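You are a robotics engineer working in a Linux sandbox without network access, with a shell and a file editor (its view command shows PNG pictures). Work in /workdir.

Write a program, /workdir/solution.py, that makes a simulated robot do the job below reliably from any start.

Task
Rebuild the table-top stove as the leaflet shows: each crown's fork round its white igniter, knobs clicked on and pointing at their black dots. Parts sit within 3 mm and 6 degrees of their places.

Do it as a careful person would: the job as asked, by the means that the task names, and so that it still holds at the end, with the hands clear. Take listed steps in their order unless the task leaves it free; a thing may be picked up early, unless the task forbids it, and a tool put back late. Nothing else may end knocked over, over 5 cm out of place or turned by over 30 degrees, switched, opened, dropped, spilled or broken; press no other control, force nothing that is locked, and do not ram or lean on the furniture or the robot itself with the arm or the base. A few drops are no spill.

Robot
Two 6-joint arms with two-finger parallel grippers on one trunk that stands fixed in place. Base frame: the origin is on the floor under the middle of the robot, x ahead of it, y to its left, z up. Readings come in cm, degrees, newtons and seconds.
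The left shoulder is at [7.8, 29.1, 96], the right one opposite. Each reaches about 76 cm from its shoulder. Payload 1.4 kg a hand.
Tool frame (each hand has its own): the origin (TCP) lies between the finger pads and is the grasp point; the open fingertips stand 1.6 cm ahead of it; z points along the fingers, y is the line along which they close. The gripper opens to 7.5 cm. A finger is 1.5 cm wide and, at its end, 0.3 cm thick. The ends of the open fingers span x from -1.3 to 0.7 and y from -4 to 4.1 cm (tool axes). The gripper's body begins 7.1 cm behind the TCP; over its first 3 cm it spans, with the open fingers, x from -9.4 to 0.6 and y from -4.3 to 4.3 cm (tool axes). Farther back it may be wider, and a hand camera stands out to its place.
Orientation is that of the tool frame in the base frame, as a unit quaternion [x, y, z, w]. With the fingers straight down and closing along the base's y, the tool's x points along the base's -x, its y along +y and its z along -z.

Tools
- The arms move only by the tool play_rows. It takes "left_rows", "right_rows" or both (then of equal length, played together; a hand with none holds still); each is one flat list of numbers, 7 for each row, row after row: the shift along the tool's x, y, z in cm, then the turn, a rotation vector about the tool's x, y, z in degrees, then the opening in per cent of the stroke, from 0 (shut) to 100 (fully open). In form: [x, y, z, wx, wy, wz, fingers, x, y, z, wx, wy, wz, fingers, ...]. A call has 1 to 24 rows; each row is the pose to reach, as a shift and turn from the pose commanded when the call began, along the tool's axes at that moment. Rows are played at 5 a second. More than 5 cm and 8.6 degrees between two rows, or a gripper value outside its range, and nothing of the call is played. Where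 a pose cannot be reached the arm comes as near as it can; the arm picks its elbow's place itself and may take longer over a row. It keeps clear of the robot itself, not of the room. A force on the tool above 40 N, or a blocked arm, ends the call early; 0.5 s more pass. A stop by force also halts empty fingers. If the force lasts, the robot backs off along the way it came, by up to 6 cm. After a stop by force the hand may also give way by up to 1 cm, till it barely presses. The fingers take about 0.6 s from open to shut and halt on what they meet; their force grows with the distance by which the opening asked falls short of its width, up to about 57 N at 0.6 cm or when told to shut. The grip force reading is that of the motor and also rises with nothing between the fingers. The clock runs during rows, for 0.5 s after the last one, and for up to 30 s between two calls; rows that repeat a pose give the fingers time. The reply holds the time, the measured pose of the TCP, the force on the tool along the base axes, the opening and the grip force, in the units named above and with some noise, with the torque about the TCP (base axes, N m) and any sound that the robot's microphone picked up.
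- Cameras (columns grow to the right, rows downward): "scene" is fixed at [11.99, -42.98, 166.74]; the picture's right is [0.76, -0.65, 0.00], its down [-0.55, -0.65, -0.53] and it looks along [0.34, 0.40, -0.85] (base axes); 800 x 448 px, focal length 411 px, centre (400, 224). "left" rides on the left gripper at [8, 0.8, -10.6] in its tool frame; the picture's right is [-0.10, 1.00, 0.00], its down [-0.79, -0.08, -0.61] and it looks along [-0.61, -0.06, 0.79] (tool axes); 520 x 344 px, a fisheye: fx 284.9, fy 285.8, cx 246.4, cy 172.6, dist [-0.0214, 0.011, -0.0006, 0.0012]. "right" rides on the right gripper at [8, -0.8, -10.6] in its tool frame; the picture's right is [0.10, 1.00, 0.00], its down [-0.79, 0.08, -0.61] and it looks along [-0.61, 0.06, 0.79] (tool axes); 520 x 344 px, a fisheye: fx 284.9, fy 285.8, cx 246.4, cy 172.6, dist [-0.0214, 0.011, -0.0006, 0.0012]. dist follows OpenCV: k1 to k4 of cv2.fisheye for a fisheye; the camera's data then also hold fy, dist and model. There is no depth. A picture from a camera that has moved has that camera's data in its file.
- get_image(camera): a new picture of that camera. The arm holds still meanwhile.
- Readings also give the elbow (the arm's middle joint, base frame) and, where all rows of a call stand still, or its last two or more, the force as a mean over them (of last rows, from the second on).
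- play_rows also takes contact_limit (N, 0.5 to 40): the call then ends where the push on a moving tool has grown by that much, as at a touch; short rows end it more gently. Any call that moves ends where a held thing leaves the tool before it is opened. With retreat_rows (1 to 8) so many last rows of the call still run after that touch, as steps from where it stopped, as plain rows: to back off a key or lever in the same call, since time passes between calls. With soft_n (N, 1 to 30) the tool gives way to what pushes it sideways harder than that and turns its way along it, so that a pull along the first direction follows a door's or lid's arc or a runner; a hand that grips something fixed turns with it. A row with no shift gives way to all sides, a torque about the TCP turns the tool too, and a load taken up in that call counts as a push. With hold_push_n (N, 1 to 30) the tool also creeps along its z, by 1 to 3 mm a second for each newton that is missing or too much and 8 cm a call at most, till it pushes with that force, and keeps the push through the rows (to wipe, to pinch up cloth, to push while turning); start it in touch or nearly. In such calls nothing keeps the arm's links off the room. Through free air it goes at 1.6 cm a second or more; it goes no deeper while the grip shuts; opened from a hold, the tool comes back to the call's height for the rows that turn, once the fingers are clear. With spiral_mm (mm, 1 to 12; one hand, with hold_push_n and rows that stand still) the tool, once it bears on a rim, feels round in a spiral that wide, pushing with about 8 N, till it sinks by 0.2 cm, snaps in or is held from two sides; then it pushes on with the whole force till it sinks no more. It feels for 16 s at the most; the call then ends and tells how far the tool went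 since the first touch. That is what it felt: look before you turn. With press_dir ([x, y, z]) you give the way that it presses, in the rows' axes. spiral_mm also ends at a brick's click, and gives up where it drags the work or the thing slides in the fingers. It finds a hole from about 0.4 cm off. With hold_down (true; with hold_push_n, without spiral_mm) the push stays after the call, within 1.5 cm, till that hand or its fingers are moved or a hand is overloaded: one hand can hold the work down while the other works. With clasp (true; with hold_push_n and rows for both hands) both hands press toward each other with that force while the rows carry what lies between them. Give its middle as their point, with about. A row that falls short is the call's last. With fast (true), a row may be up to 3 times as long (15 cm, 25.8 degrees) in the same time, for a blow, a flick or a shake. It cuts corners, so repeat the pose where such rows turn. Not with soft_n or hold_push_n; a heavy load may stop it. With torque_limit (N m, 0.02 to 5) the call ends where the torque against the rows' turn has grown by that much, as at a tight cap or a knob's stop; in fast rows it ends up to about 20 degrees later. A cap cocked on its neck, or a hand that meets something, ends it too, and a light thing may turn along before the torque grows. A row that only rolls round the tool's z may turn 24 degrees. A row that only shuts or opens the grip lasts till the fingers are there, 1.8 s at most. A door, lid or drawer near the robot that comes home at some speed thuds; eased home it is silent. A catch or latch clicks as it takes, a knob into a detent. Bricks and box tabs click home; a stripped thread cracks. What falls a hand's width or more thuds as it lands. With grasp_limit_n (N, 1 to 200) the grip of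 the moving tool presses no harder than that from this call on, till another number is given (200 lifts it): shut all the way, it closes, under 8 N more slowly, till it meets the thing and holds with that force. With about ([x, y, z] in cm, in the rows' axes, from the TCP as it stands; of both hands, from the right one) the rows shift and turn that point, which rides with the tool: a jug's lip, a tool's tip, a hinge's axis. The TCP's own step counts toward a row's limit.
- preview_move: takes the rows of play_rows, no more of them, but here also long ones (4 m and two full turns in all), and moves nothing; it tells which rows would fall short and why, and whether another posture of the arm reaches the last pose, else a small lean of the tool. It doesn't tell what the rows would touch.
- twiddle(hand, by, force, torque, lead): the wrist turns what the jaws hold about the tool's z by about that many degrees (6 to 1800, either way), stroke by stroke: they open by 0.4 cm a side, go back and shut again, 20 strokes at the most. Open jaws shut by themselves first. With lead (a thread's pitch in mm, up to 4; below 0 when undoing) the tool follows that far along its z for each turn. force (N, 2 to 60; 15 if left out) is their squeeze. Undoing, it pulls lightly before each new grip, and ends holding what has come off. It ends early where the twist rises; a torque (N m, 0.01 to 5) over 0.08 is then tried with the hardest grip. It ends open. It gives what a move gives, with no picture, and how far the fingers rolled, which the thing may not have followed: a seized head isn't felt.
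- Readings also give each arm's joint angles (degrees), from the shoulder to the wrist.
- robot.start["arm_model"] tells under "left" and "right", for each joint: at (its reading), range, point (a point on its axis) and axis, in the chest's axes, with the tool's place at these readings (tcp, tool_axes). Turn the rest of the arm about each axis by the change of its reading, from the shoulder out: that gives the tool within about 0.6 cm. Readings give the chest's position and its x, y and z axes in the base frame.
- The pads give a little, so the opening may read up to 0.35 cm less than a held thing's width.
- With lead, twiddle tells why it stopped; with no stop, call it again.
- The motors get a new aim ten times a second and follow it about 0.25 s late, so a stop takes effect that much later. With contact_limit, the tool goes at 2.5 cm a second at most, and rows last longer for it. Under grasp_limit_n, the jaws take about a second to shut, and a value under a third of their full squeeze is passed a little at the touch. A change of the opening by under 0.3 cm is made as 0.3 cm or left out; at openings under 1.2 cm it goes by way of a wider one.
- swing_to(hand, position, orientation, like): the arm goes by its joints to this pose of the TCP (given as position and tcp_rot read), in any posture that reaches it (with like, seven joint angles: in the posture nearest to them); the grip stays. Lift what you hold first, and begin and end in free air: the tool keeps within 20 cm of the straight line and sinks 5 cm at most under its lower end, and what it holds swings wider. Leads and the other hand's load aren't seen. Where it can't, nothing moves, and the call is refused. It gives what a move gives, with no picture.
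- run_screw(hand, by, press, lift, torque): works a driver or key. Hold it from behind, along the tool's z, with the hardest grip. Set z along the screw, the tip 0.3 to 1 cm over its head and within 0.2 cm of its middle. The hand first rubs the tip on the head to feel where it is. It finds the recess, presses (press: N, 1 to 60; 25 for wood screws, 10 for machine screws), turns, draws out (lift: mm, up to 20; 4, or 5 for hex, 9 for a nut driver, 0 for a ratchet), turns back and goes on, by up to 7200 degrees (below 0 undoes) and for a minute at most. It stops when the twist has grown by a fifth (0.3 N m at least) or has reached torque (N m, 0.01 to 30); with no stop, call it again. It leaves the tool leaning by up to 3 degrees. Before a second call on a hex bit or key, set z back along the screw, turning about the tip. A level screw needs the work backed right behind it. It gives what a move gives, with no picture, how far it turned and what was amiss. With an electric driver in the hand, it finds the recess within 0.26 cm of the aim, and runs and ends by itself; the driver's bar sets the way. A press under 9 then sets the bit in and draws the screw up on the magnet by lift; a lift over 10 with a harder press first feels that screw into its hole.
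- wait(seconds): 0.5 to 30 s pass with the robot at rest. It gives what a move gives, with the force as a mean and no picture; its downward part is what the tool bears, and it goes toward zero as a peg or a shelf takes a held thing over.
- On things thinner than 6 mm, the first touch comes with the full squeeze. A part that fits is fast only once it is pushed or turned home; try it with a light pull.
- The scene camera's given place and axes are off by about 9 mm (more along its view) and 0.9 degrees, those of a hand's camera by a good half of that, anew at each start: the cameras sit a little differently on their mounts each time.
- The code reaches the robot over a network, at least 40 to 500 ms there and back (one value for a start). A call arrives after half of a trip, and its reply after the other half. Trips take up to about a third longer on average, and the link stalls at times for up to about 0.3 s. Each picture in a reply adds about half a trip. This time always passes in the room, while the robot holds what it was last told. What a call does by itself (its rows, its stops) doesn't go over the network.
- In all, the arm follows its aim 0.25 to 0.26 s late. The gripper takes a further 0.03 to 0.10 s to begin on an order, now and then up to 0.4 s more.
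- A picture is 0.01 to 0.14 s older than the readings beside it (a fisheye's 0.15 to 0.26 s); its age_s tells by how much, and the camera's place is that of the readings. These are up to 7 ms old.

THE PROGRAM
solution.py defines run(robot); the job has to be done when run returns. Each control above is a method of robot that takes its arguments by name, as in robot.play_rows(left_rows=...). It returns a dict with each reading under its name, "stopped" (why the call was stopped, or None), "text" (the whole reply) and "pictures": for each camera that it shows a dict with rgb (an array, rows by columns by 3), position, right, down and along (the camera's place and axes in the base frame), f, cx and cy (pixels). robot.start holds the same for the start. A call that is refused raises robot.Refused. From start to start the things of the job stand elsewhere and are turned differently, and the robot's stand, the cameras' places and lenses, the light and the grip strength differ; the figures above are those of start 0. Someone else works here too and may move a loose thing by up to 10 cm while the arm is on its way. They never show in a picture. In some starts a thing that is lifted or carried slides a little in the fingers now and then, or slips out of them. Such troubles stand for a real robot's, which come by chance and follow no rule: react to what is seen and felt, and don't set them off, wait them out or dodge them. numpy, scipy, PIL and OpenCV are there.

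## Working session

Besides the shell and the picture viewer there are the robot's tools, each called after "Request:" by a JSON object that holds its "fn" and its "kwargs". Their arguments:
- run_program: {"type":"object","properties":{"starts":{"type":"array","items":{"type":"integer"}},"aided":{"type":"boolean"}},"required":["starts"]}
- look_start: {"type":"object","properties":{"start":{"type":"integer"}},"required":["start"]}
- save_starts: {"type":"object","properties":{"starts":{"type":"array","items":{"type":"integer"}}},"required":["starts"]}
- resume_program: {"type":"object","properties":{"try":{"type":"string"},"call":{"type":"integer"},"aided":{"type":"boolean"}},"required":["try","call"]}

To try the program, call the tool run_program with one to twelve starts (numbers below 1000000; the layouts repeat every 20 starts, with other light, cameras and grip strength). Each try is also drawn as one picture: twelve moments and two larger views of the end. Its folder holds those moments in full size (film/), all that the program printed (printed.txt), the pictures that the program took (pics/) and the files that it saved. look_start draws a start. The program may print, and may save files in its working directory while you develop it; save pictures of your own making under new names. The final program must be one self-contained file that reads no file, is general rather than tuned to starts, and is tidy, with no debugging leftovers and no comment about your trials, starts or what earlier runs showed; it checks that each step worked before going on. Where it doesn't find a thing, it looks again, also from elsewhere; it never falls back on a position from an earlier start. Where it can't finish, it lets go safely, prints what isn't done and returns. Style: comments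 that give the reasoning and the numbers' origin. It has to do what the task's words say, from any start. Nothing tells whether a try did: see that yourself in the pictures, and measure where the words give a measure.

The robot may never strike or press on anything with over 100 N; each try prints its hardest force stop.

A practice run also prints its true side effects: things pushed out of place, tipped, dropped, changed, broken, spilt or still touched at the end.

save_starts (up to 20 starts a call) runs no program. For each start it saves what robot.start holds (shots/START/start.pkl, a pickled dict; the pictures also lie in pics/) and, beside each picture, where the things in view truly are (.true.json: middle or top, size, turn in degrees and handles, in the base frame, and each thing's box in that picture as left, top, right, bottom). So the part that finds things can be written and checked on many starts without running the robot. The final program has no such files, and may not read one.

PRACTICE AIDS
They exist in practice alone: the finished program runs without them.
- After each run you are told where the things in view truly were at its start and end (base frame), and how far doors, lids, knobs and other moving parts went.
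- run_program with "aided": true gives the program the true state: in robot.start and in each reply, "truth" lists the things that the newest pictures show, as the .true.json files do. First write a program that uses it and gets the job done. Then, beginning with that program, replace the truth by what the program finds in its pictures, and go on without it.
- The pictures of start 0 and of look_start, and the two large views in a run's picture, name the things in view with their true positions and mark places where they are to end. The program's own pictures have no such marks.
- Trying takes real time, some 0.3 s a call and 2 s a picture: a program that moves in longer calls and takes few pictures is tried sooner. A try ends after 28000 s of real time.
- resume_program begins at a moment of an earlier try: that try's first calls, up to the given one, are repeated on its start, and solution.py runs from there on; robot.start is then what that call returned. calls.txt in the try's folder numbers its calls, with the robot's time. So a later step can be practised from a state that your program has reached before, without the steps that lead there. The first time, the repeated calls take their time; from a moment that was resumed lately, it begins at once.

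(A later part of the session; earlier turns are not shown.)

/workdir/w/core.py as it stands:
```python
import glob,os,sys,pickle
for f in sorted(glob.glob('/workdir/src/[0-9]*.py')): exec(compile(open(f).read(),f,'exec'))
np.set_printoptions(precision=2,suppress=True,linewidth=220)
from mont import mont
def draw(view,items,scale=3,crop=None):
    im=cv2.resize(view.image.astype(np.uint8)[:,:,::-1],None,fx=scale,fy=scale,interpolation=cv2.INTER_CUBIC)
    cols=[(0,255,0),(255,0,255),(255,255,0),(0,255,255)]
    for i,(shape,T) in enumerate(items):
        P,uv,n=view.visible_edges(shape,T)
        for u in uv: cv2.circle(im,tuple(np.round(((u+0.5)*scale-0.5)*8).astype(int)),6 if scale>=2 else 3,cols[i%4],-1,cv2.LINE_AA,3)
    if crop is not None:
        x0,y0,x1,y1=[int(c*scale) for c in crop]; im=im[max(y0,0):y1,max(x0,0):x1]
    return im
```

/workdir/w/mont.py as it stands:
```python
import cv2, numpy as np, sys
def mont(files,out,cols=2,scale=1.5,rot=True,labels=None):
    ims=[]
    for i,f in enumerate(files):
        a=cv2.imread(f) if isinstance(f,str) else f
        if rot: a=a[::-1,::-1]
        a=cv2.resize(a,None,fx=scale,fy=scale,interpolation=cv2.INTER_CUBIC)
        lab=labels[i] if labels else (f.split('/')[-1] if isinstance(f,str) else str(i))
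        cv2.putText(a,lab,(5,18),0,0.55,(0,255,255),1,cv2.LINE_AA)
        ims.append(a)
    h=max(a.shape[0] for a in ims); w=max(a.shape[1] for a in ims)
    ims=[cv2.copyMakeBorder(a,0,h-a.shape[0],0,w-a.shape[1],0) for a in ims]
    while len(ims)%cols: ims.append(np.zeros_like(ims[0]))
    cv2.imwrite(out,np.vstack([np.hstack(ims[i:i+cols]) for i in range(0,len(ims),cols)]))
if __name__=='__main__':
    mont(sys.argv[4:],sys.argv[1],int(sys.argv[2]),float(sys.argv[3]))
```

```bash
cd /workdir && cat w/dbg.py w/ov.py w/t5.py mk.sh && ls runs && ls runs/009_start0 | head -20 && nproc && free -g
```

```text
# ---- development logging (not part of the final program) ----
import pickle, time, traceback, functools
SPENT = {}; LOG = []; CTX = []; NPIC = [0]; NCALL = [0]; LAST = {}
np.set_printoptions(precision=2, suppress=True, linewidth=200)
def P(*a): print('  ' * len(CTX) + ' '.join(str(x) for x in a))
def _wrap(cls, name, before=None, after=None, nest=False):
    f = getattr(cls, name, None)
    if f is None: return
    def g(*a, **k):
        if before: before(*a, **k)
        if nest: CTX.append(name)
        try: r = f(*a, **k)
        finally:
            if nest: CTX.pop()
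        if after: after(r, *a, **k)
        return r
    setattr(cls, name, g)
class Spy:
    def __init__(s, robot): s._r = robot; s.start = robot.start; s.Refused = robot.Refused
    def __getattr__(s, n):
        f = getattr(s._r, n)
        def g(**k):
            t0 = time.time(); r = f(**k); NCALL[0] += 1; SPENT[n] = SPENT.get(n, 0) + time.time() - t0
            if n == 'get_image': NPIC[0] += 1
            if 'time' in r: LAST['r'] = r
            if 'truth' in r: LAST['truth'] = r['truth']
            t = r.get('text', '')
            for line in t.split('\n'):
                if 'sound' in line.lower() or 'heard' in line.lower(): P('SOUND', line[:160])
            if r.get('stopped'): P('STOP', r['stopped'])
            return r
        return g
def _fix(r, arm, view, things):
    m = arm.last_fix; LOG.append(dict(n=NPIC[0], call=NCALL[0], hand=arm.name, ctx=list(CTX), room=view.room, mount=arm.mount, width=arm.width, tool=arm.tool(), q=arm.q, aim=arm.aim,
        things=[(KINDS.index(p.kind), p.place) for p in things], held=arm.held and (KINDS.index(arm.held.kind), arm.held.place), truth=LAST.get('truth'), fixed=r, sup=m.support[0], cnt=m.count[0], u=arm.unknowns.copy()))
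    LAST['fix'] = '#%d c%d fix%s %.2f/%d d%.2f' % (NPIC[0], NCALL[0], '' if r else ' NO', m.support[0], m.count[0], norm(m.x[:3]))
    if not arm.held: P(LAST['fix'])
_wrap(Arm, 'fix', after=_fix)
def _load(r, arm, view, *a):
    m = arm.last_load; T = arm.tool() @ arm.held.place; LOG[-1]['held'] = (KINDS.index(arm.held.kind), arm.held.place)
    P(LAST['fix'], 'load%s %.2f' % ('' if r else ' NO', arm.held.support), 'SLID' if arm.taken is not LAST['taken'] else '', unstep(inverse(arm.held.place) @ LAST['taken']).round(1), 'at', T[:3, 3], 'lean %.1f yaw %.1f w %.2f' % (lean_of(T), yaw_of(T), arm.width))
_wrap(Arm, 'fit_load', before=lambda arm, v: LAST.update(taken=arm.taken), after=_load)
def _scan(r, job, view, *a):
    LOG[-1]['found'] = [(KINDS.index(p.kind), p.place) for p in r]; P('loose', len(job.loose), ' '.join('%s(%.0f,%.0f)' % (''.join(w[0] for w in p.kind.name.split()), *p.place[:2, 3]) for p in job.loose))
_wrap(Job, 'scan', after=_scan)
_wrap(Job, 'close_up', after=lambda r, job, view, part: (LOG[-1].update(found=[(KINDS.index(part.kind), part.place)]), P('close', part.place[:3, 3], '%.1f' % yaw_of(part.place))))
_wrap(Job, 'take', nest=True, before=lambda job, p: P('TAKE', p.part.kind.name, p.arm.name, p.part.place[:2, 3], 'tilt %d head %d cost %.1f' % (180 - lean_of(p.holding), bearing(-(p.part.place @ p.taking)[:3, 0]), p.cost), 'final' if p.final else p.target[:2, 3], 'c%d' % NCALL[0]))
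for n in ('seat', 'set_down', 'recover', 'look_round', 'get_bearings', 'click', 'push_in'): _wrap(Job, n, nest=True, before=(lambda n: lambda *a, **k: n != 'look_round' and P(n, 'c%d' % NCALL[0]))(n))
_wrap(Arm, 'press', after=lambda r, arm, f: P('press %.0f' % -f[-1][2], (arm.tool() @ arm.held.place)[:3, 3] if arm.held else '', LAST['r'].get(arm.name + '_mean force', LAST['r'][arm.name + '_ft_force'])))
_run = run
def run(robot):
    t0 = time.time()
    try: _run(Spy(robot))
    except Exception: print(traceback.format_exc())
    finally:
        pickle.dump(dict(log=LOG, truth=robot.start.get('truth')), open('log.pkl', 'wb'))
        open('/dev/null', 'w'); print('\n' * 0 + '.' * 1500); print('calls', NCALL[0], 'pics', NPIC[0], 'robot time', LAST['r']['time'], 'real %.0f' % (time.time() - t0), {k: round(v) for k, v in SPENT.items()})
# usage: ov.py RUN n1 n2 ... [-z zoom] [-raw]
from core import *
import json
def load(run):
    run=sorted(glob.glob('/workdir/runs/%s*'%run))[0]
    L=pickle.load(open(run+'/log.pkl','rb'))
    pics=[f for f in sorted(glob.glob(run+'/pics/*.png'),key=lambda f:int(os.path.basename(f).split('_')[0])) if not os.path.basename(f).startswith('000_')]
    return run,L,pics
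def picture(f):
    d=json.load(open(f[:-4]+'.json')); d['rgb']=cv2.imread(f)[:,:,::-1].copy(); return d
def view_of(e,pics):
    v=View(picture(pics[e['n']-1])); v.room=e['room']; hand=inverse(e['mount'])
    v.blockers=[(hand_shape(e['width']),hand),(STOVE,v.room),(LEAFLET,v.room)]+[(KINDS[k].shape,v.room@p) for k,p in e['things']]
    if e['held']: v.blockers.append((KINDS[e['held'][0]].shape,hand@e['held'][1]))
    return v
if __name__=='__main__':
    a=sys.argv[1:]; raw='-raw' in a; z=float(a[a.index('-z')+1]) if '-z' in a else 0
    ns=[int(x) for x in a[1:(a.index('-z') if '-z' in a else None)] if x[0]!='-']
    run,L,pics=load(a[0]); ims=[]
    for n in ns:
        e=[e for e in L['log'] if e['n']==n][-1]; v=view_of(e,pics); hand=inverse(e['mount'])
        items=[(STOVE,v.room)]+([(KINDS[e['held'][0]].shape,hand@e['held'][1])] if e['held'] else [])+[(KINDS[k].shape,v.room@p) for k,p in e.get('found',[])]
        if z:
            u=v.pixels(carry(hand,(0.3,0,1.0))); w,h=int(380/z),int(250/z); u=np.round(u)
            im=draw(v,[] if raw else items,z,(u[0]-w,u[1]-h,u[0]+w,u[1]+h))
        else: im=draw(v,[] if raw else items,1.5)
        im=np.ascontiguousarray(im[::-1,::-1]); cv2.putText(im,'#%d'%n,(5,20),0,0.7,(0,255,255),2); ims.append(im)
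    H=max(i.shape[0] for i in ims); W=max(i.shape[1] for i in ims); ims=[np.pad(i,((0,H-i.shape[0]),(0,W-i.shape[1]),(0,0))) for i in ims]
    if len(ims)>1 and len(ims)%2: ims.append(0*ims[0])
    cv2.imwrite('/workdir/w/a.png',np.vstack([np.hstack(ims[i:i+2]) for i in range(0,len(ims),2)]))
from core import *
import time
G4,Ts=pickle.load(open('g4.pkl','rb')); F,M=pickle.load(open('f2.pkl','rb'))
A0={h:inverse(step(np.array(a))) for h,a in {'left':[8,.79,-10.56,-28.49,-31.37,91.78],'right':[7.91,-.77,-10.73,-30.59,-27.74,81.1]}.items()}
def truths(T):
    St=upright(*T[0]['centre'][:2],74+STOVE_HEIGHT,T[0]['yaw']+90); out=[]
    for t in T[1:]:
        k=[k for k in KINDS if all(w in t['name'] for w in k.name.split())]
        if not k: continue
        k=k[0]; yaw=t['yaw']+(90 if k.period==360 else 0); c=np.r_[t['centre'][:2],t['foot_top_z'][0]]
        if isinstance(k,Crown): c+=0.6*level(yaw)
        out.append(Part(k,inverse(St)@upright(*c,yaw)))
    return out
LEAF=Shape(); LEAF.solid([(x,y,z) for y in(-21,21) for x,z in((15,-4.75),(34,-4.75),(25,21))])
def allviews():
  for run in sorted(glob.glob('../runs/006_*')):
    L=pickle.load(open(run+'/log.pkl','rb')); tr=truths(L[0]['truth'])
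    for e in L:
        if 'pic' in e and e.get('hand'):
            h=e['hand']; T,sup,cnt=Ts[run,h,e['tag']]
            if cnt<200: continue
            v=View(e['pic']); v.room=T@pose((.146,0,0)); v.blockers=[(hand_shape(e['r'][h+'_width']),A0[h]@M[run[-7:]+h]),(STOVE,v.room),(LEAF,v.room)]; v.key=(run[-7:],h,e['tag'])
            yield v,tr
if __name__=='__main__':
    import collections
    st=collections.Counter(); t0=time.time(); n=0
    for v,tr in allviews():
        if v.key[2] not in('high','high2','v1','v8','v11','v12','v13','v15'): continue
        n+=1; found=[]
        for p in detect(v):
            t=min(tr,key=p.apart); ok=t.kind is p.kind and p.apart(t)<1.2; fam=type(p.kind).__name__
            if ok:
                found.append(t); e=abs(wrap(yaw_of(p.place)-yaw_of(t.place),p.kind.period or 1))
                st[fam,'seen' if p.turn_seen else 'guess','<4' if e<4 else '<12' if e<12 else '<40' if e<40 else 'bad']+=1
            else: print('false',v.key,p.kind.name,t.kind.name,round(p.apart(t),1),round(p.support,2),round(p.shown,2),int(p.distance))
        for t in tr:
            if shown(v,t.kind,t.place)>.8 and norm((v.room@t.place)[:3,3])<48 and not any(a is t for a in found): print('miss',v.key,t.kind.name,int(norm((v.room@t.place)[:3,3])),round(shown(v,t.kind,t.place),2))
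    print('time/view',(time.time()-t0)/n,sorted(st.items()))
#!/bin/sh
cd /workdir && cat src/*.py w/dbg.py $* > solution.py && python -m py_compile solution.py
002_start11
003_start0
004_start0
005_start0
006_start1
006_start13
006_start2
006_start4
006_start7
006_start9
007_start0
008_start11
009_start0
009_start11
009_start2
009_start7
calls.txt
film
film.png
log.pkl
pics
printed.txt
solution.py
2
               total        used        free      shared  buff/cache   available
Mem:               3           0           3           0           0           3
Swap:              0           0           0
```

View /workdir/start0/pics/000_scene.png

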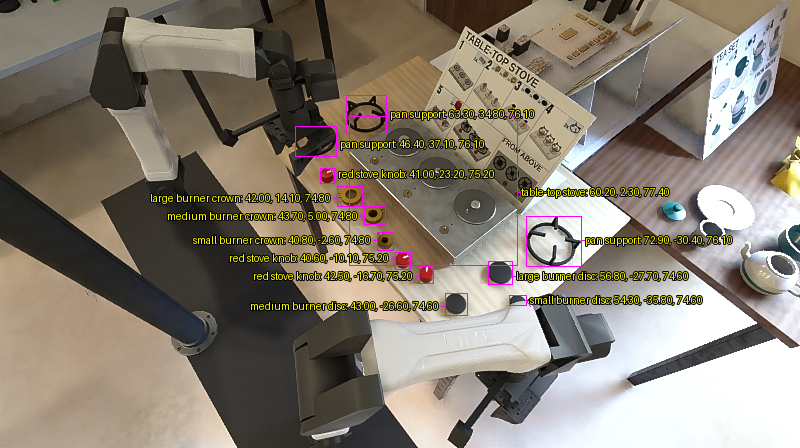

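```bash
cd /workdir && grep -n -E "TAKE|Setback|seated|Not done|STOP" runs/009_start0/printed.txt | cut -c1-150 | head -70; echo; sed -n '/TAKE small disc/,+40p' runs/009_start0/printed.txt | cut -c1-220 | head -50
```

```text
19:TAKE large crown left [-17.8   11.31] tilt 35 head -66 cost 3.5 final c17
34:large crown seated, off by [0.01 0.04 0.33 0.55]
35:TAKE medium crown left [-17.09   2.6 ] tilt 10 head 1 cost 10.8 [-17.   4.] c44
44:TAKE medium crown right [-16.71   3.89] tilt 35 head 59 cost 4.3 final c59
60:medium crown seated, off by [0.04 0.03 0.43 0.05]
61:TAKE small crown left [-19.68  -5.43] tilt 46 head -106 cost 7.2 final c90
64:Setback: the small crown does not lie as it was seen before.
68:TAKE small crown left [-16.12   3.57] tilt 19 head -71 cost 12.2 [-17.   8.] c97
77:TAKE small crown left [-16.75   7.88] tilt 44 head -60 cost 5.7 final c112
92:small crown seated, off by [0.07 0.01 0.48 0.28]
93:TAKE large disc right [ -3.42 -29.99] tilt 10 head 0 cost 10.6 [-17.  -4.] c140
102:TAKE large disc left [-17.18  -4.04] tilt 35 head -59 cost 3.9 final c158
116:large disc seated, off by [ 0.06 -0.07  0.04  0.  ]
117:TAKE medium disc right [-17.35 -29.89] tilt 35 head 15 cost 3.3 final c183
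133:medium disc seated, off by [ 0.1  -0.03  0.4   0.  ]
144:TAKE small disc right [ -6.07 -38.14] tilt 46 head -15 cost 6.3 final c226
147:Setback: the small disc does not lie as it was seen before.
159:TAKE small disc right [ -6.07 -38.15] tilt 46 head -15 cost 6.3 final c242
162:Setback: the small disc does not lie as it was seen before.
174:TAKE small disc right [ -6.03 -38.13] tilt 46 head -15 cost 6.2 final c258
177:Setback: the small disc does not lie as it was seen before.
189:TAKE small disc right [ -6.04 -38.13] tilt 46 head -15 cost 6.2 final c274
192:Setback: the small disc does not lie as it was seen before.
204:TAKE small disc right [ -6.05 -38.11] tilt 46 head -15 cost 6.2 final c290
207:Setback: the small disc does not lie as it was seen before.
219:TAKE small disc right [ -6.03 -38.08] tilt 46 head -15 cost 6.2 final c306
222:Setback: the small disc does not lie as it was seen before.
234:TAKE small disc right [ -6.03 -38.11] tilt 46 head -15 cost 6.1 final c322
237:Setback: the small disc does not lie as it was seen before.
249:TAKE small disc right [ -6.03 -38.08] tilt 46 head -15 cost 6.2 final c338
252:Setback: the small disc does not lie as it was seen before.
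254:Not done: small disc at 0.0
255:TAKE pan support left [ 3.14 32.51] tilt 30 head 22 cost 4.6 final c342
270:pan support seated, off by [ 0.1  -0.03  0.4   0.13]
271:TAKE pan support right [ 12.11 -32.82] tilt 44 head 36 cost 5.1 final c370
287:pan support seated, off by [ 0.08 -0.04  0.2   0.15]
288:TAKE pan support left [-13.75  34.72] tilt 35 head 37 cost 3.6 final c406
304:pan support seated, off by [ 0.15 -0.02  0.39  0.1 ]
305:TAKE knob left [-19.3   20.86] tilt 10 head -8 cost 0.6 final c438
330:knob seated, off by [0.07 0.11 1.25 0.49]
331:TAKE knob right [-17.88 -18.93] tilt 10 head 39 cost 1.1 final c475
361:knob seated, off by [0.05 0.12 0.33 0.67]
362:TAKE knob left [-19.88 -12.26] tilt 25 head -44 cost 3.7 final c522
385:knob seated, off by [0.09 0.05 2.62 1.61]

TAKE small disc right [ -6.07 -38.14] tilt 46 head -15 cost 6.3 final c226
  #61 c228 fix NO 0.68/95 d0.31
  loose 6 ps(-14,35) k(-19,21) k(-18,-19) k(-20,-12) ps(3,33) ps(12,-33)
Setback: the small disc does not lie as it was seen before.
recover c228
  #62 c233 fix 0.64/639 d0.10
  loose 6 ps(-14,35) k(-19,21) k(-18,-19) k(-20,-12) ps(12,-33) ps(3,32)
  #63 c235 fix 0.68/354 d0.19
  loose 6 ps(-14,35) k(-19,21) k(-18,-19) k(-20,-12) ps(12,-33) ps(3,33)
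  #64 c237 fix 0.71/617 d0.05
  loose 6 ps(-14,35) k(-19,21) k(-18,-19) k(-20,-12) ps(12,-33) ps(3,33)
  #65 c240 fix 0.62/630 d0.30
  loose 6 ps(-14,35) k(-19,21) k(-18,-19) k(-20,-12) ps(12,-33) ps(3,33)
  #66 c242 fix 0.62/498 d0.20
  loose 7 ps(-14,35) k(-19,21) k(-18,-19) k(-20,-12) ps(3,33) ps(12,-33) sd(-6,-38)
TAKE small disc right [ -6.07 -38.15] tilt 46 head -15 cost 6.3 final c242
  #67 c244 fix NO 0.65/99 d0.40
  loose 6 ps(-14,35) k(-19,21) k(-18,-19) k(-20,-12) ps(3,33) ps(12,-33)
Setback: the small disc does not lie as it was seen before.
recover c244
  #68 c249 fix 0.66/644 d0.11
  loose 6 ps(-14,35) k(-19,21) k(-18,-19) k(-20,-12) ps(12,-33) ps(3,32)
  #69 c251 fix 0.68/356 d0.17
  loose 6 ps(-14,35) k(-19,21) k(-18,-19) k(-20,-12) ps(12,-33) ps(3,33)
  #70 c253 fix 0.69/615 d0.17
  loose 6 ps(-14,35) k(-19,21) k(-18,-19) k(-20,-12) ps(12,-33) ps(3,33)
  #71 c256 fix 0.63/621 d0.21
  loose 6 ps(-14,35) k(-19,21) k(-18,-19) k(-20,-12) ps(12,-33) ps(3,33)
  #72 c258 fix 0.62/488 d0.17
  loose 7 ps(-14,35) k(-19,21) k(-18,-19) k(-20,-12) ps(3,33) ps(13,-33) sd(-6,-38)
TAKE small disc right [ -6.03 -38.13] tilt 46 head -15 cost 6.2 final c258
  #73 c260 fix NO 0.69/95 d0.36
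  loose 6 ps(-14,35) k(-19,21) k(-18,-19) k(-20,-12) ps(3,33) ps(12,-33)
Setback: the small disc does not lie as it was seen before.
recover c260
  #74 c265 fix 0.64/640 d0.14
  loose 6 ps(-14,35) k(-19,21) k(-18,-19) k(-20,-12) ps(12,-33) ps(3,32)
  #75 c267 fix 0.66/354 d0.22
  loose 6 ps(-14,35) k(-19,21) k(-18,-19) k(-20,-12) ps(12,-33) ps(3,33)
  #76 c269 fix 0.72/625 d0.11
  loose 6 ps(-14,35) k(-19,21) k(-18,-19) k(-20,-12) ps(12,-33) ps(3,33)
TAKE small disc right [ -6.04 -38.13] tilt 46 head -15 cost 6.2 final c274
  #79 c276 fix NO 0.67/104 d0.32
  loose 6 ps(-14,35) k(-19,21) k(-18,-19) k(-20,-12) ps(3,33) ps(12,-33)
Setback: the small disc does not lie as it was seen before.
recover c276
  #80 c281 fix 0.66/635 d0.11
  loose 6 ps(-14,35) k(-19,21) k(-18,-19) k(-20,-12) ps(12,-33) ps(3,32)
  #81 c283 fix 0.68/350 d0.25
  loose 6 ps(-14,35) k(-19,21) k(-18,-19) k(-20,-12) ps(12,-33) ps(3,33)
```

```bash
cd /workdir && sed -n '/TAKE large disc/,/TAKE pan/p' runs/009_start7/printed.txt | cut -c1-200 | head -120
```

```text
TAKE large disc right [ -9.03 -28.18] tilt 10 head -44 cost 12.7 [-17.  -4.] c148
  #39 c150 fix 0.58/139 d0.33
  loose 9 ps(10,-30) ps(2,34) k(-17,23) ps(-15,37) sd(-20,-27) k(-21,-11) k(-16,-18) md(-15,-38) ld(-9,-28)
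  close [ -9.41 -27.99  -4.63] -0.0
  #40 c152 fix NO 0.54/101 d0.34
  close [ -9.35 -27.71  -4.61] 0.0
set_down c158
  #41 c160 fix 0.58/276 d0.35 load 0.70  [-0.1  0.  -0.1 -0.4 -0.1  0.1] at [-17.06  -4.09  -0.77] lean 0.8 yaw 44.7 w 5.73
  press 0 [-17.17  -4.04  -4.73] [-2.9, -1.9, 3.7]
TAKE large disc left [-17.17  -4.04] tilt 46 head -59 cost 6.2 final c165
  #42 c169 fix 0.65/357 d0.10
  loose 9 ps(10,-30) ps(2,34) k(-17,23) ps(-15,37) md(-15,-38) sd(-20,-27) k(-16,-18) ld(-17,-4) k(-21,-11)
  close [-16.99  -4.16  -4.76] 0.0
  #43 c171 fix NO 0.78/20 d0.22
  close [-16.83  -3.91  -4.75] 0.0
Setback: the fingers closed to 0.0 cm, which is not the large disc.
recover c176
TAKE large disc left [-16.83  -3.91] tilt 46 head -59 cost 6.2 final c178
  #44 c180 fix 0.64/361 d0.12
  loose 9 ps(10,-30) ps(2,34) k(-17,23) ps(-15,37) md(-15,-38) sd(-20,-26) ld(-18,-4) k(-21,-11) k(-16,-17)
  close [-17.9   -3.69  -4.78] 0.0
  #45 c182 fix NO 0.78/50 d0.24
  close [-18.03  -3.66  -4.82] 0.0
seat c185
  #46 c187 fix 0.84/392 d0.33 load 0.54  [ 0.  -0.  -0.1  0.1  0.1  0. ] at [ 2.43 14.    5.33] lean 0.9 yaw 30.0 w 5.73
  #47 c192 fix 0.76/411 d0.10 load 0.64  [ 0.   0.  -0.1  0.4 -0.   0. ] at [ 2.92 14.05  2.2 ] lean 0.4 yaw 30.1 w 5.73
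  push_in c192
    press 1 [ 3.1  13.97  1.62] [1.9, -1.1, 1.7]
    #48 c195 fix 0.73/391 d0.11 load 0.70  [-0.   0.  -0.1  0.2 -0.3 -0.1] at [ 3.16 14.07  1.7 ] lean 0.2 yaw 30.1 w 5.73
  press 0 [ 3.12 14.01  1.62] [-3.1, 0.7, 0.0]
  #49 c199 fix 0.85/359 d0.05
large disc seated, off by [ 0.1  -0.02  0.1   0.  ]
TAKE medium disc right [-14.69 -38.38] tilt 44 head -29 cost 5.0 final c199
  #50 c202 fix NO 0.61/78 d0.59
  loose 7 ps(2,34) k(-17,23) ps(-15,37) sd(-20,-26) k(-21,-11) k(-16,-17) ps(9,-31)
Setback: the medium disc does not lie as it was seen before.
recover c202
  #51 c207 fix 0.79/342 d0.21
  loose 7 k(-17,23) ps(-15,37) sd(-20,-26) k(-21,-11) k(-16,-17) ps(9,-31) ps(3,34)
  #52 c209 fix 0.82/629 d0.10
  loose 7 k(-17,23) ps(-15,37) sd(-20,-26) k(-21,-11) k(-16,-17) ps(9,-31) ps(3,34)
  #53 c212 fix 0.69/667 d0.26
  loose 7 k(-17,23) ps(-15,37) sd(-20,-26) k(-21,-11) k(-16,-17) ps(3,34) ps(10,-31)
  #54 c214 fix 0.71/433 d0.15
  loose 7 k(-17,23) ps(-15,37) sd(-20,-26) k(-21,-11) k(-16,-17) ps(3,34) ps(10,-31)
  #55 c216 fix 0.73/637 d0.10
  loose 7 k(-17,23) ps(-15,37) sd(-20,-26) k(-21,-11) k(-16,-17) ps(3,34) ps(10,-30)
Not done: medium disc at -14.0
TAKE small disc right [-20.38 -26.44] tilt 52 head 0 cost 8.0 final c216
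  #56 c218 fix 0.50/633 d0.23
  loose 7 k(-17,23) ps(-15,37) ps(3,34) ps(9,-31) sd(-20,-26) k(-16,-18) k(-21,-11)
  close [-20.35 -26.35  -4.7 ] 0.0
  #57 c220 fix NO 0.69/89 d0.66
  close [-20.47 -26.23  -4.73] 0.0
seat c225
  #58 c227 fix 0.74/281 d0.14 load 0.63 SLID [ 0.5 -0.   0.1  0.4 -3.3 -1.2] at [ 2.29 -0.4   5.27] lean 3.5 yaw 16.0 w 3.97
  #59 c232 fix 0.72/305 d0.06 load 0.66  [-0.   0.   0.   0.1 -0.1  0. ] at [3.06 0.05 2.27] lean 0.1 yaw 15.0 w 3.97
  push_in c232
    press 1 [3.33 0.21 2.01] [-5.3, -2.5, 3.4]
    #60 c235 fix 0.72/289 d0.19 load 0.71  [ 0.  0.  0. -0. -0.  0.] at [3.39 0.21 2.2 ] lean 1.5 yaw 15.0 w 3.97
  press 0 [3.45 0.09 2.29] [-0.9, -0.7, 0.6]
  #61 c240 fix 0.72/311 d0.18 load 0.64  [-0.   0.   0.   0.1  0.  -0. ] at [3.04 0.05 2.18] lean 0.2 yaw 15.0 w 3.97
  push_in c240
    press 1 [3.39 0.28 2.  ] [-3.7, -1.4, 2.6]
    #62 c243 fix 0.72/285 d0.21 load 0.70  [ 0.   0.   0.  -0.  -0.1  0. ] at [3.47 0.24 2.2 ] lean 1.4 yaw 15.1 w 3.97
  press 0 [3.6  0.24 2.42] [2.4, 1.4, 1.1]
  #63 c250 fix 0.70/319 d0.13 load 0.63  [ 0.  -0.   0.  -0.1 -0.1  0. ] at [ 2.89 -0.01  2.76] lean 0.1 yaw 15.0 w 3.97
  push_in c250
    press 1 [ 2.86 -0.25  1.47] [-4.7, -1.8, 2.4]
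    #64 c253 fix 0.70/309 d0.22 load 0.82  [ 0.   0.  -0.  -0.1 -0.2  0. ] at [ 2.83 -0.07  1.64] lean 0.4 yaw 14.9 w 3.97
  press 0 [ 2.85 -0.01  1.75] [-2.2, -1.3, -0.4]
  #65 c257 fix 0.69/226 d0.21
small disc seated, off by [0.08 0.02 0.99 0.  ]
TAKE pan support left [-15.42  36.5 ] tilt 40 head 29 cost 5.9 final c257
```

```bash
cd /workdir/w && cat core.py && python ov.py 009_start0 61 66 && cp a.png b.png && python ov.py 009_start7 42 43 44 50
```

```text
import glob,os,sys,pickle
for f in sorted(glob.glob('/workdir/src/[0-9]*.py')): exec(compile(open(f).read(),f,'exec'))
np.set_printoptions(precision=2,suppress=True,linewidth=220)
from mont import mont
def draw(view,items,scale=3,crop=None):
    im=cv2.resize(view.image.astype(np.uint8)[:,:,::-1],None,fx=scale,fy=scale,interpolation=cv2.INTER_CUBIC)
    cols=[(0,255,0),(255,0,255),(255,255,0),(0,255,255)]
    for i,(shape,T) in enumerate(items):
        P,uv,n=view.visible_edges(shape,T)
        for u in uv: cv2.circle(im,tuple(np.round(((u+0.5)*scale-0.5)*8).astype(int)),6 if scale>=2 else 3,cols[i%4],-1,cv2.LINE_AA,3)
    if crop is not None:
        x0,y0,x1,y1=[int(c*scale) for c in crop]; im=im[max(y0,0):y1,max(x0,0):x1]
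    return im
```

View /workdir/w/b.png

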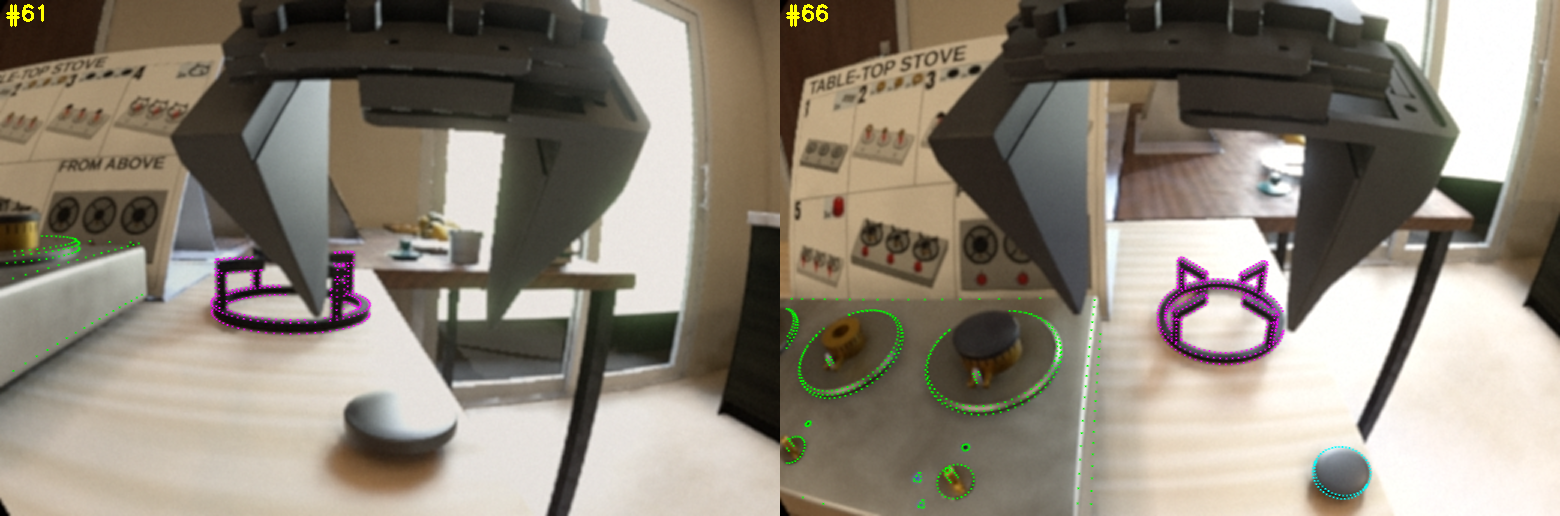

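View /workdir/w/a.png

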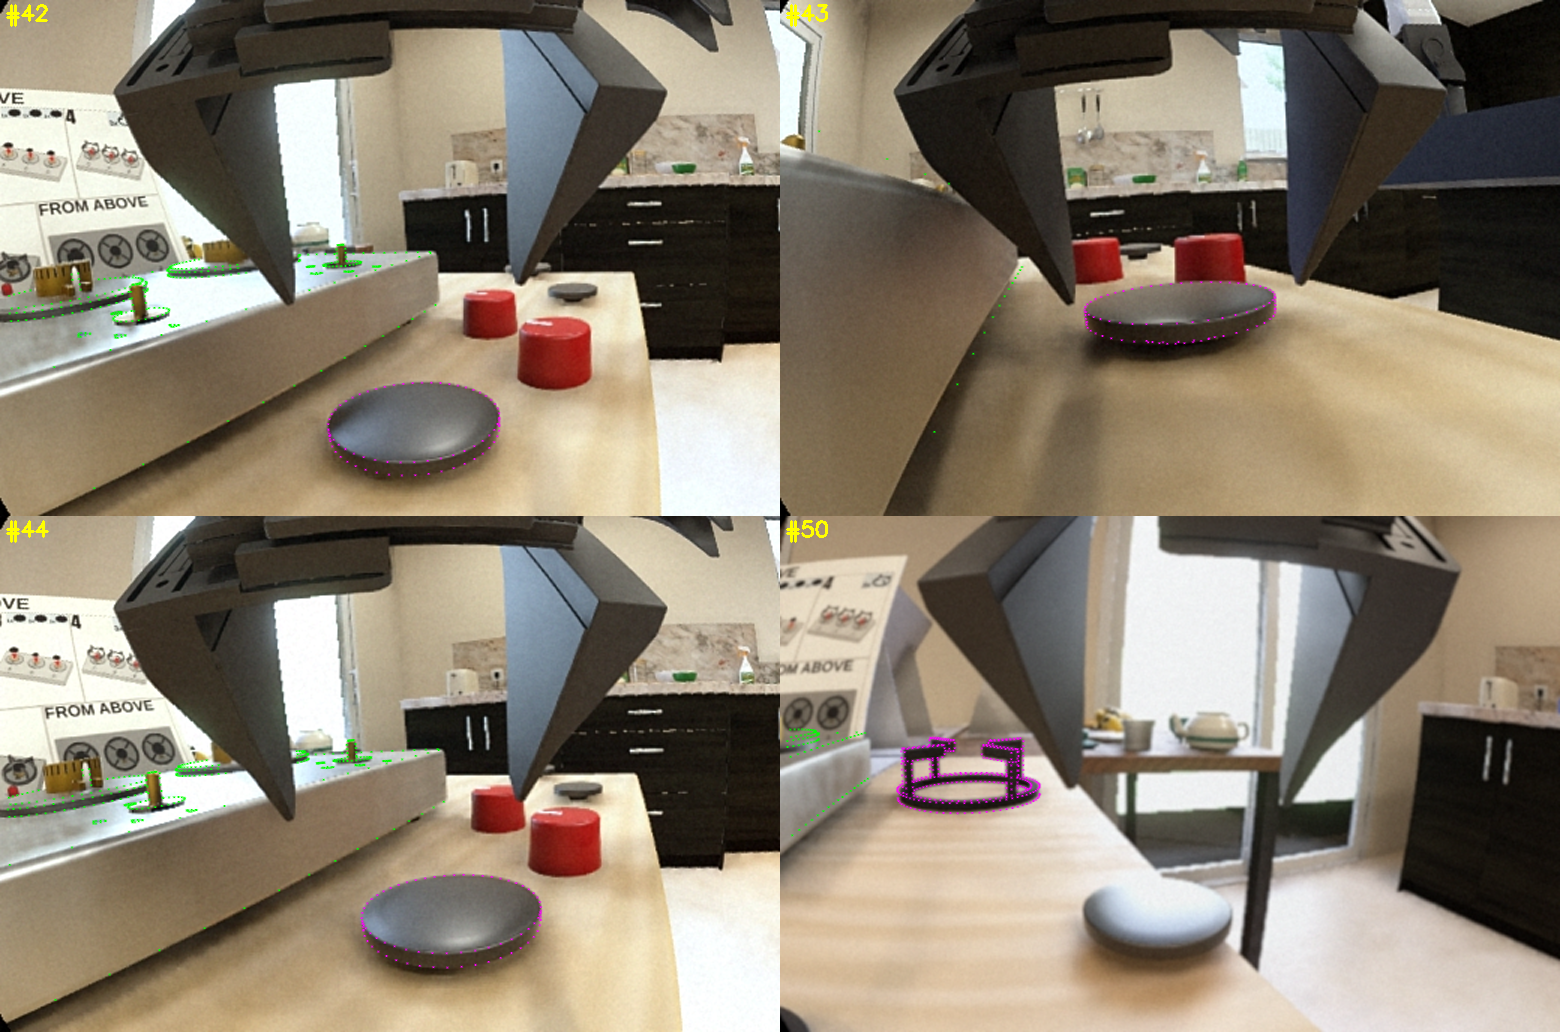

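```bash
cd /workdir && sed -n '168,180p' runs/009_start7/calls.txt | cut -c1-260; sed -n '/TAKE knob left \[-19.3/,$p' runs/009_start0/printed.txt | cut -c1-170 | sed -n 26,84p; grep -n -B8 -A12 "not where" runs/009_start2/printed.txt | cut -c1-170
```

```text
168 269.9 s play_rows
169 270.1 s get_image
170 275.4 s play_rows
171 275.6 s get_image
172 277.3 s play_rows
173 278.2 s play_rows
174 279.1 s play_rows
175 280.0 s play_rows
176 281.9 s play_rows
177 283.2 s play_rows
178 286.2 s play_rows
179 289.0 s play_rows
180 289.2 s get_image
knob seated, off by [0.07 0.11 1.25 0.49]
TAKE knob right [-17.88 -18.93] tilt 10 head 39 cost 1.1 final c475
  #136 c478 fix NO 0.50/73 d0.25
  loose 2 k(-20,-12) k(-18,-19)
  close [-17.96 -18.91  -4.65] 39.6
  #137 c480 fix NO 0.86/7 d0.13
  close [-18.02 -18.94  -4.6 ] 40.5
seat c486
  #138 c488 fix 0.62/328 d0.51 load 0.69  [ 0.1 -0.1  0.1  0.1 -1.2 -0.1] at [ -8.   -14.01   3.9 ] lean 1.7 yaw 0.3 w 3.34
  #139 c493 fix 0.66/201 d0.20 load 0.67  [ 0.1 -0.   0.   0.1 -1.1 -0.3] at [ -7.44 -14.02   1.65] lean 0.4 yaw 0.1 w 3.34
  #140 c496 fix 0.65/274 d0.24 load 0.68  [ 0.1 -0.   0.   0.2 -1.1 -0.4] at [ -7.77 -14.09   1.64] lean 0.3 yaw -0.0 w 3.34
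  #141 c498 fix 0.65/215 d0.14 load 0.63  [ 0.1 -0.   0.1  0.1 -1.3 -0.3] at [ -7.58 -13.98   1.81] lean 0.1 yaw -0.1 w 3.34
  push_in c498
    press 1 [ -7.47 -13.95   1.28] [-1.7, 0.0, 6.2]
    #142 c501 fix 0.65/209 d0.17 load 0.68  [ 0.1 -0.   0.   0.1 -1.3 -0.4] at [ -7.38 -13.9    1.44] lean 1.3 yaw 0.1 w 3.34
  press 0 [ -7.35 -13.85   1.5 ] [2.1, 0.9, 6.6]
  #143 c508 fix 0.67/219 d0.19 load 0.69  [ 0.1 -0.   0.   0.2 -1.2 -0.3] at [ -7.5  -14.1    1.57] lean 0.2 yaw -0.3 w 3.34
  push_in c508
    press 1 [ -7.72 -14.03   0.38] [-0.2, 0.0, 3.1]
    #144 c511 fix 0.65/189 d0.08 load 0.69  [ 0.1 -0.1  0.   0.  -1.3 -0.2] at [ -7.64 -14.05   0.4 ] lean 0.4 yaw 0.1 w 3.34
  click c511
    press 10 [ -7.69 -14.04   0.12] [-0.2, -0.2, 10.9]
    SOUND heard: snap
    press 16 [ -7.73 -14.08  -0.17] [-1.2, -0.5, 17.3]
    press 22 [ -7.76 -14.04  -0.3 ] [0.0, 0.0, 20.9]
    press 27 [ -7.97 -14.13  -0.6 ] [-0.5, 0.2, 25.6]
    press 32 [ -8.15 -14.18  -1.18] [-0.1, 1.2, 29.3]
    press 1 [ -7.66 -14.02   0.27] [-2.8, -0.5, 1.3]
  #145 c518 fix 0.64/197 d0.02 load 0.71  [ 0.1 -0.1  0.   0.1 -1.4 -0.2] at [ -7.66 -14.02   0.26] lean 0.4 yaw 0.2 w 3.36
  press 0 [ -7.66 -13.95   0.33] [1.3, 0.4, 3.7]
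  #146 c522 fix 0.57/338 d0.19
knob seated, off by [0.05 0.12 0.33 0.67]
TAKE knob left [-19.88 -12.26] tilt 25 head -44 cost 3.7 final c522
  #147 c526 fix 0.66/133 d0.28
  loose 1 k(-20,-12)
  close [-19.7  -12.4   -4.69] -20.2
  #148 c528 fix NO 0.83/28 d0.14
  close [-19.58 -12.25  -4.72] -21.0
seat c531
  #149 c533 fix 0.72/211 d0.26 load 0.71 SLID [ 0.2  0.  -0.1 -0.7 -2.3  3.3] at [-8.03 -0.19  4.5 ] lean 2.4 yaw -3.6 w 3.24
  #150 c538 fix 0.70/171 d0.11 load 0.66  [ 0.   0.   0.   0.1 -0.1 -0.2] at [-7.57  0.08  1.57] lean 0.2 yaw 0.5 w 3.24
  push_in c538
    press 1 [-7.8  -0.07  0.4 ] [-3.0, 2.6, 2.4]
    #151 c541 fix 0.66/147 d0.19 load 0.63  [ 0.  -0.  -0.   0.  -0.3 -0.1] at [-7.77  0.11  0.46] lean 0.3 yaw -0.5 w 3.24
  click c541
    press 10 [-7.97  0.06  0.18] [-1.2, 0.4, 10.6]
    SOUND heard: snap
    press 16 [-8.01  0.18 -0.09] [0.3, -0.2, 16.6]
    press 22 [-8.29  0.39 -0.41] [-0.2, 0.1, 22.4]
    press 27 [-8.53  0.51 -1.  ] [-2.4, 0.9, 25.6]
    press 32 [-8.64  0.47 -1.16] [-2.0, -0.1, 29.4]
    press 1 [-7.67  0.24  0.31] [-3.6, 1.7, 0.9]
  #152 c548 fix 0.68/152 d0.13 load 0.63  [ 0.  -0.  -0.  -0.5 -1.4 -0.2] at [-7.79  0.14  0.31] lean 1.7 yaw 0.4 w 3.22
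  press 0 [-7.82  0.11  0.31] [-1.5, 0.1, 2.2]
  #153 c552 fix 0.55/251 d0.15
knob seated, off by [0.09 0.05 2.62 1.61]
..........................................................................................................................................................................
calls 553 pics 153 robot time 878.5 real 1600 {'swing_to': 3, 'get_image': 151, 'play_rows': 1384}
118-  press 0 [  3.04 -14.01   1.54] [-1.6, -0.4, 0.3]
119-  #53 c195 fix 0.77/566 d0.11
120-medium disc seated, off by [ 0.   -0.04  0.17  0.  ]
121-TAKE small disc right [ -9.7  -28.26] tilt 46 head 15 cost 6.2 final c195
122-  #54 c197 fix 0.58/608 d0.32
123-  loose 7 ps(4,32) k(-23,21) ps(-16,34) k(-17,-28) ps(11,-33) k(-17,-15) sd(-10,-28)
124-  close [ -9.63 -28.32  -4.83] 0.0
125-  #55 c199 fix 0.69/136 d0.16
126:Setback: the small disc is not where it was.
127-recover c199
128-TAKE small disc right [ -9.63 -28.32] tilt 46 head 15 cost 6.2 final c201
129-  #56 c203 fix 0.58/600 d0.09
130-  loose 7 ps(4,32) k(-23,21) ps(-16,34) k(-17,-28) ps(11,-33) sd(-10,-28) k(-17,-15)
131-  close [ -9.6  -28.28  -4.79] 0.0
132-  #57 c206 fix 0.70/139 d0.14
133-  close [ -9.66 -28.29  -4.68] 0.0
134-seat c211
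135-  #58 c213 fix 0.74/404 d0.36 load 0.69  [-0.  -0.   0.  -0.2  0.5 -0. ] at [ 2.79 -0.4   5.38] lean 0.4 yaw 30.1 w 3.96
136-  #59 c218 fix 0.73/417 d0.03 load 0.67  [-0.  -0.   0.  -0.1  0.3 -0. ] at [ 2.86 -0.    2.22] lean 0.6 yaw 30.0 w 3.96
137-  #60 c222 fix 0.73/421 d0.11 load 0.59  [-0.  -0.   0.  -0.1  0.4  0. ] at [2.87 0.01 2.53] lean 0.1 yaw 30.0 w 3.96
138-  #61 c226 fix 0.73/416 d0.11 load 0.57  [-0.   0.   0.  -0.1  0.3  0. ] at [3.01 0.06 2.55] lean 0.1 yaw 30.0 w 3.96
```

```bash
cd /workdir/w && python ov.py 009_start0 148 149 152 153 -z 5 && cp a.png b.png && python ov.py 009_start2 55 57 -z 3
```

```text
(no output)
```

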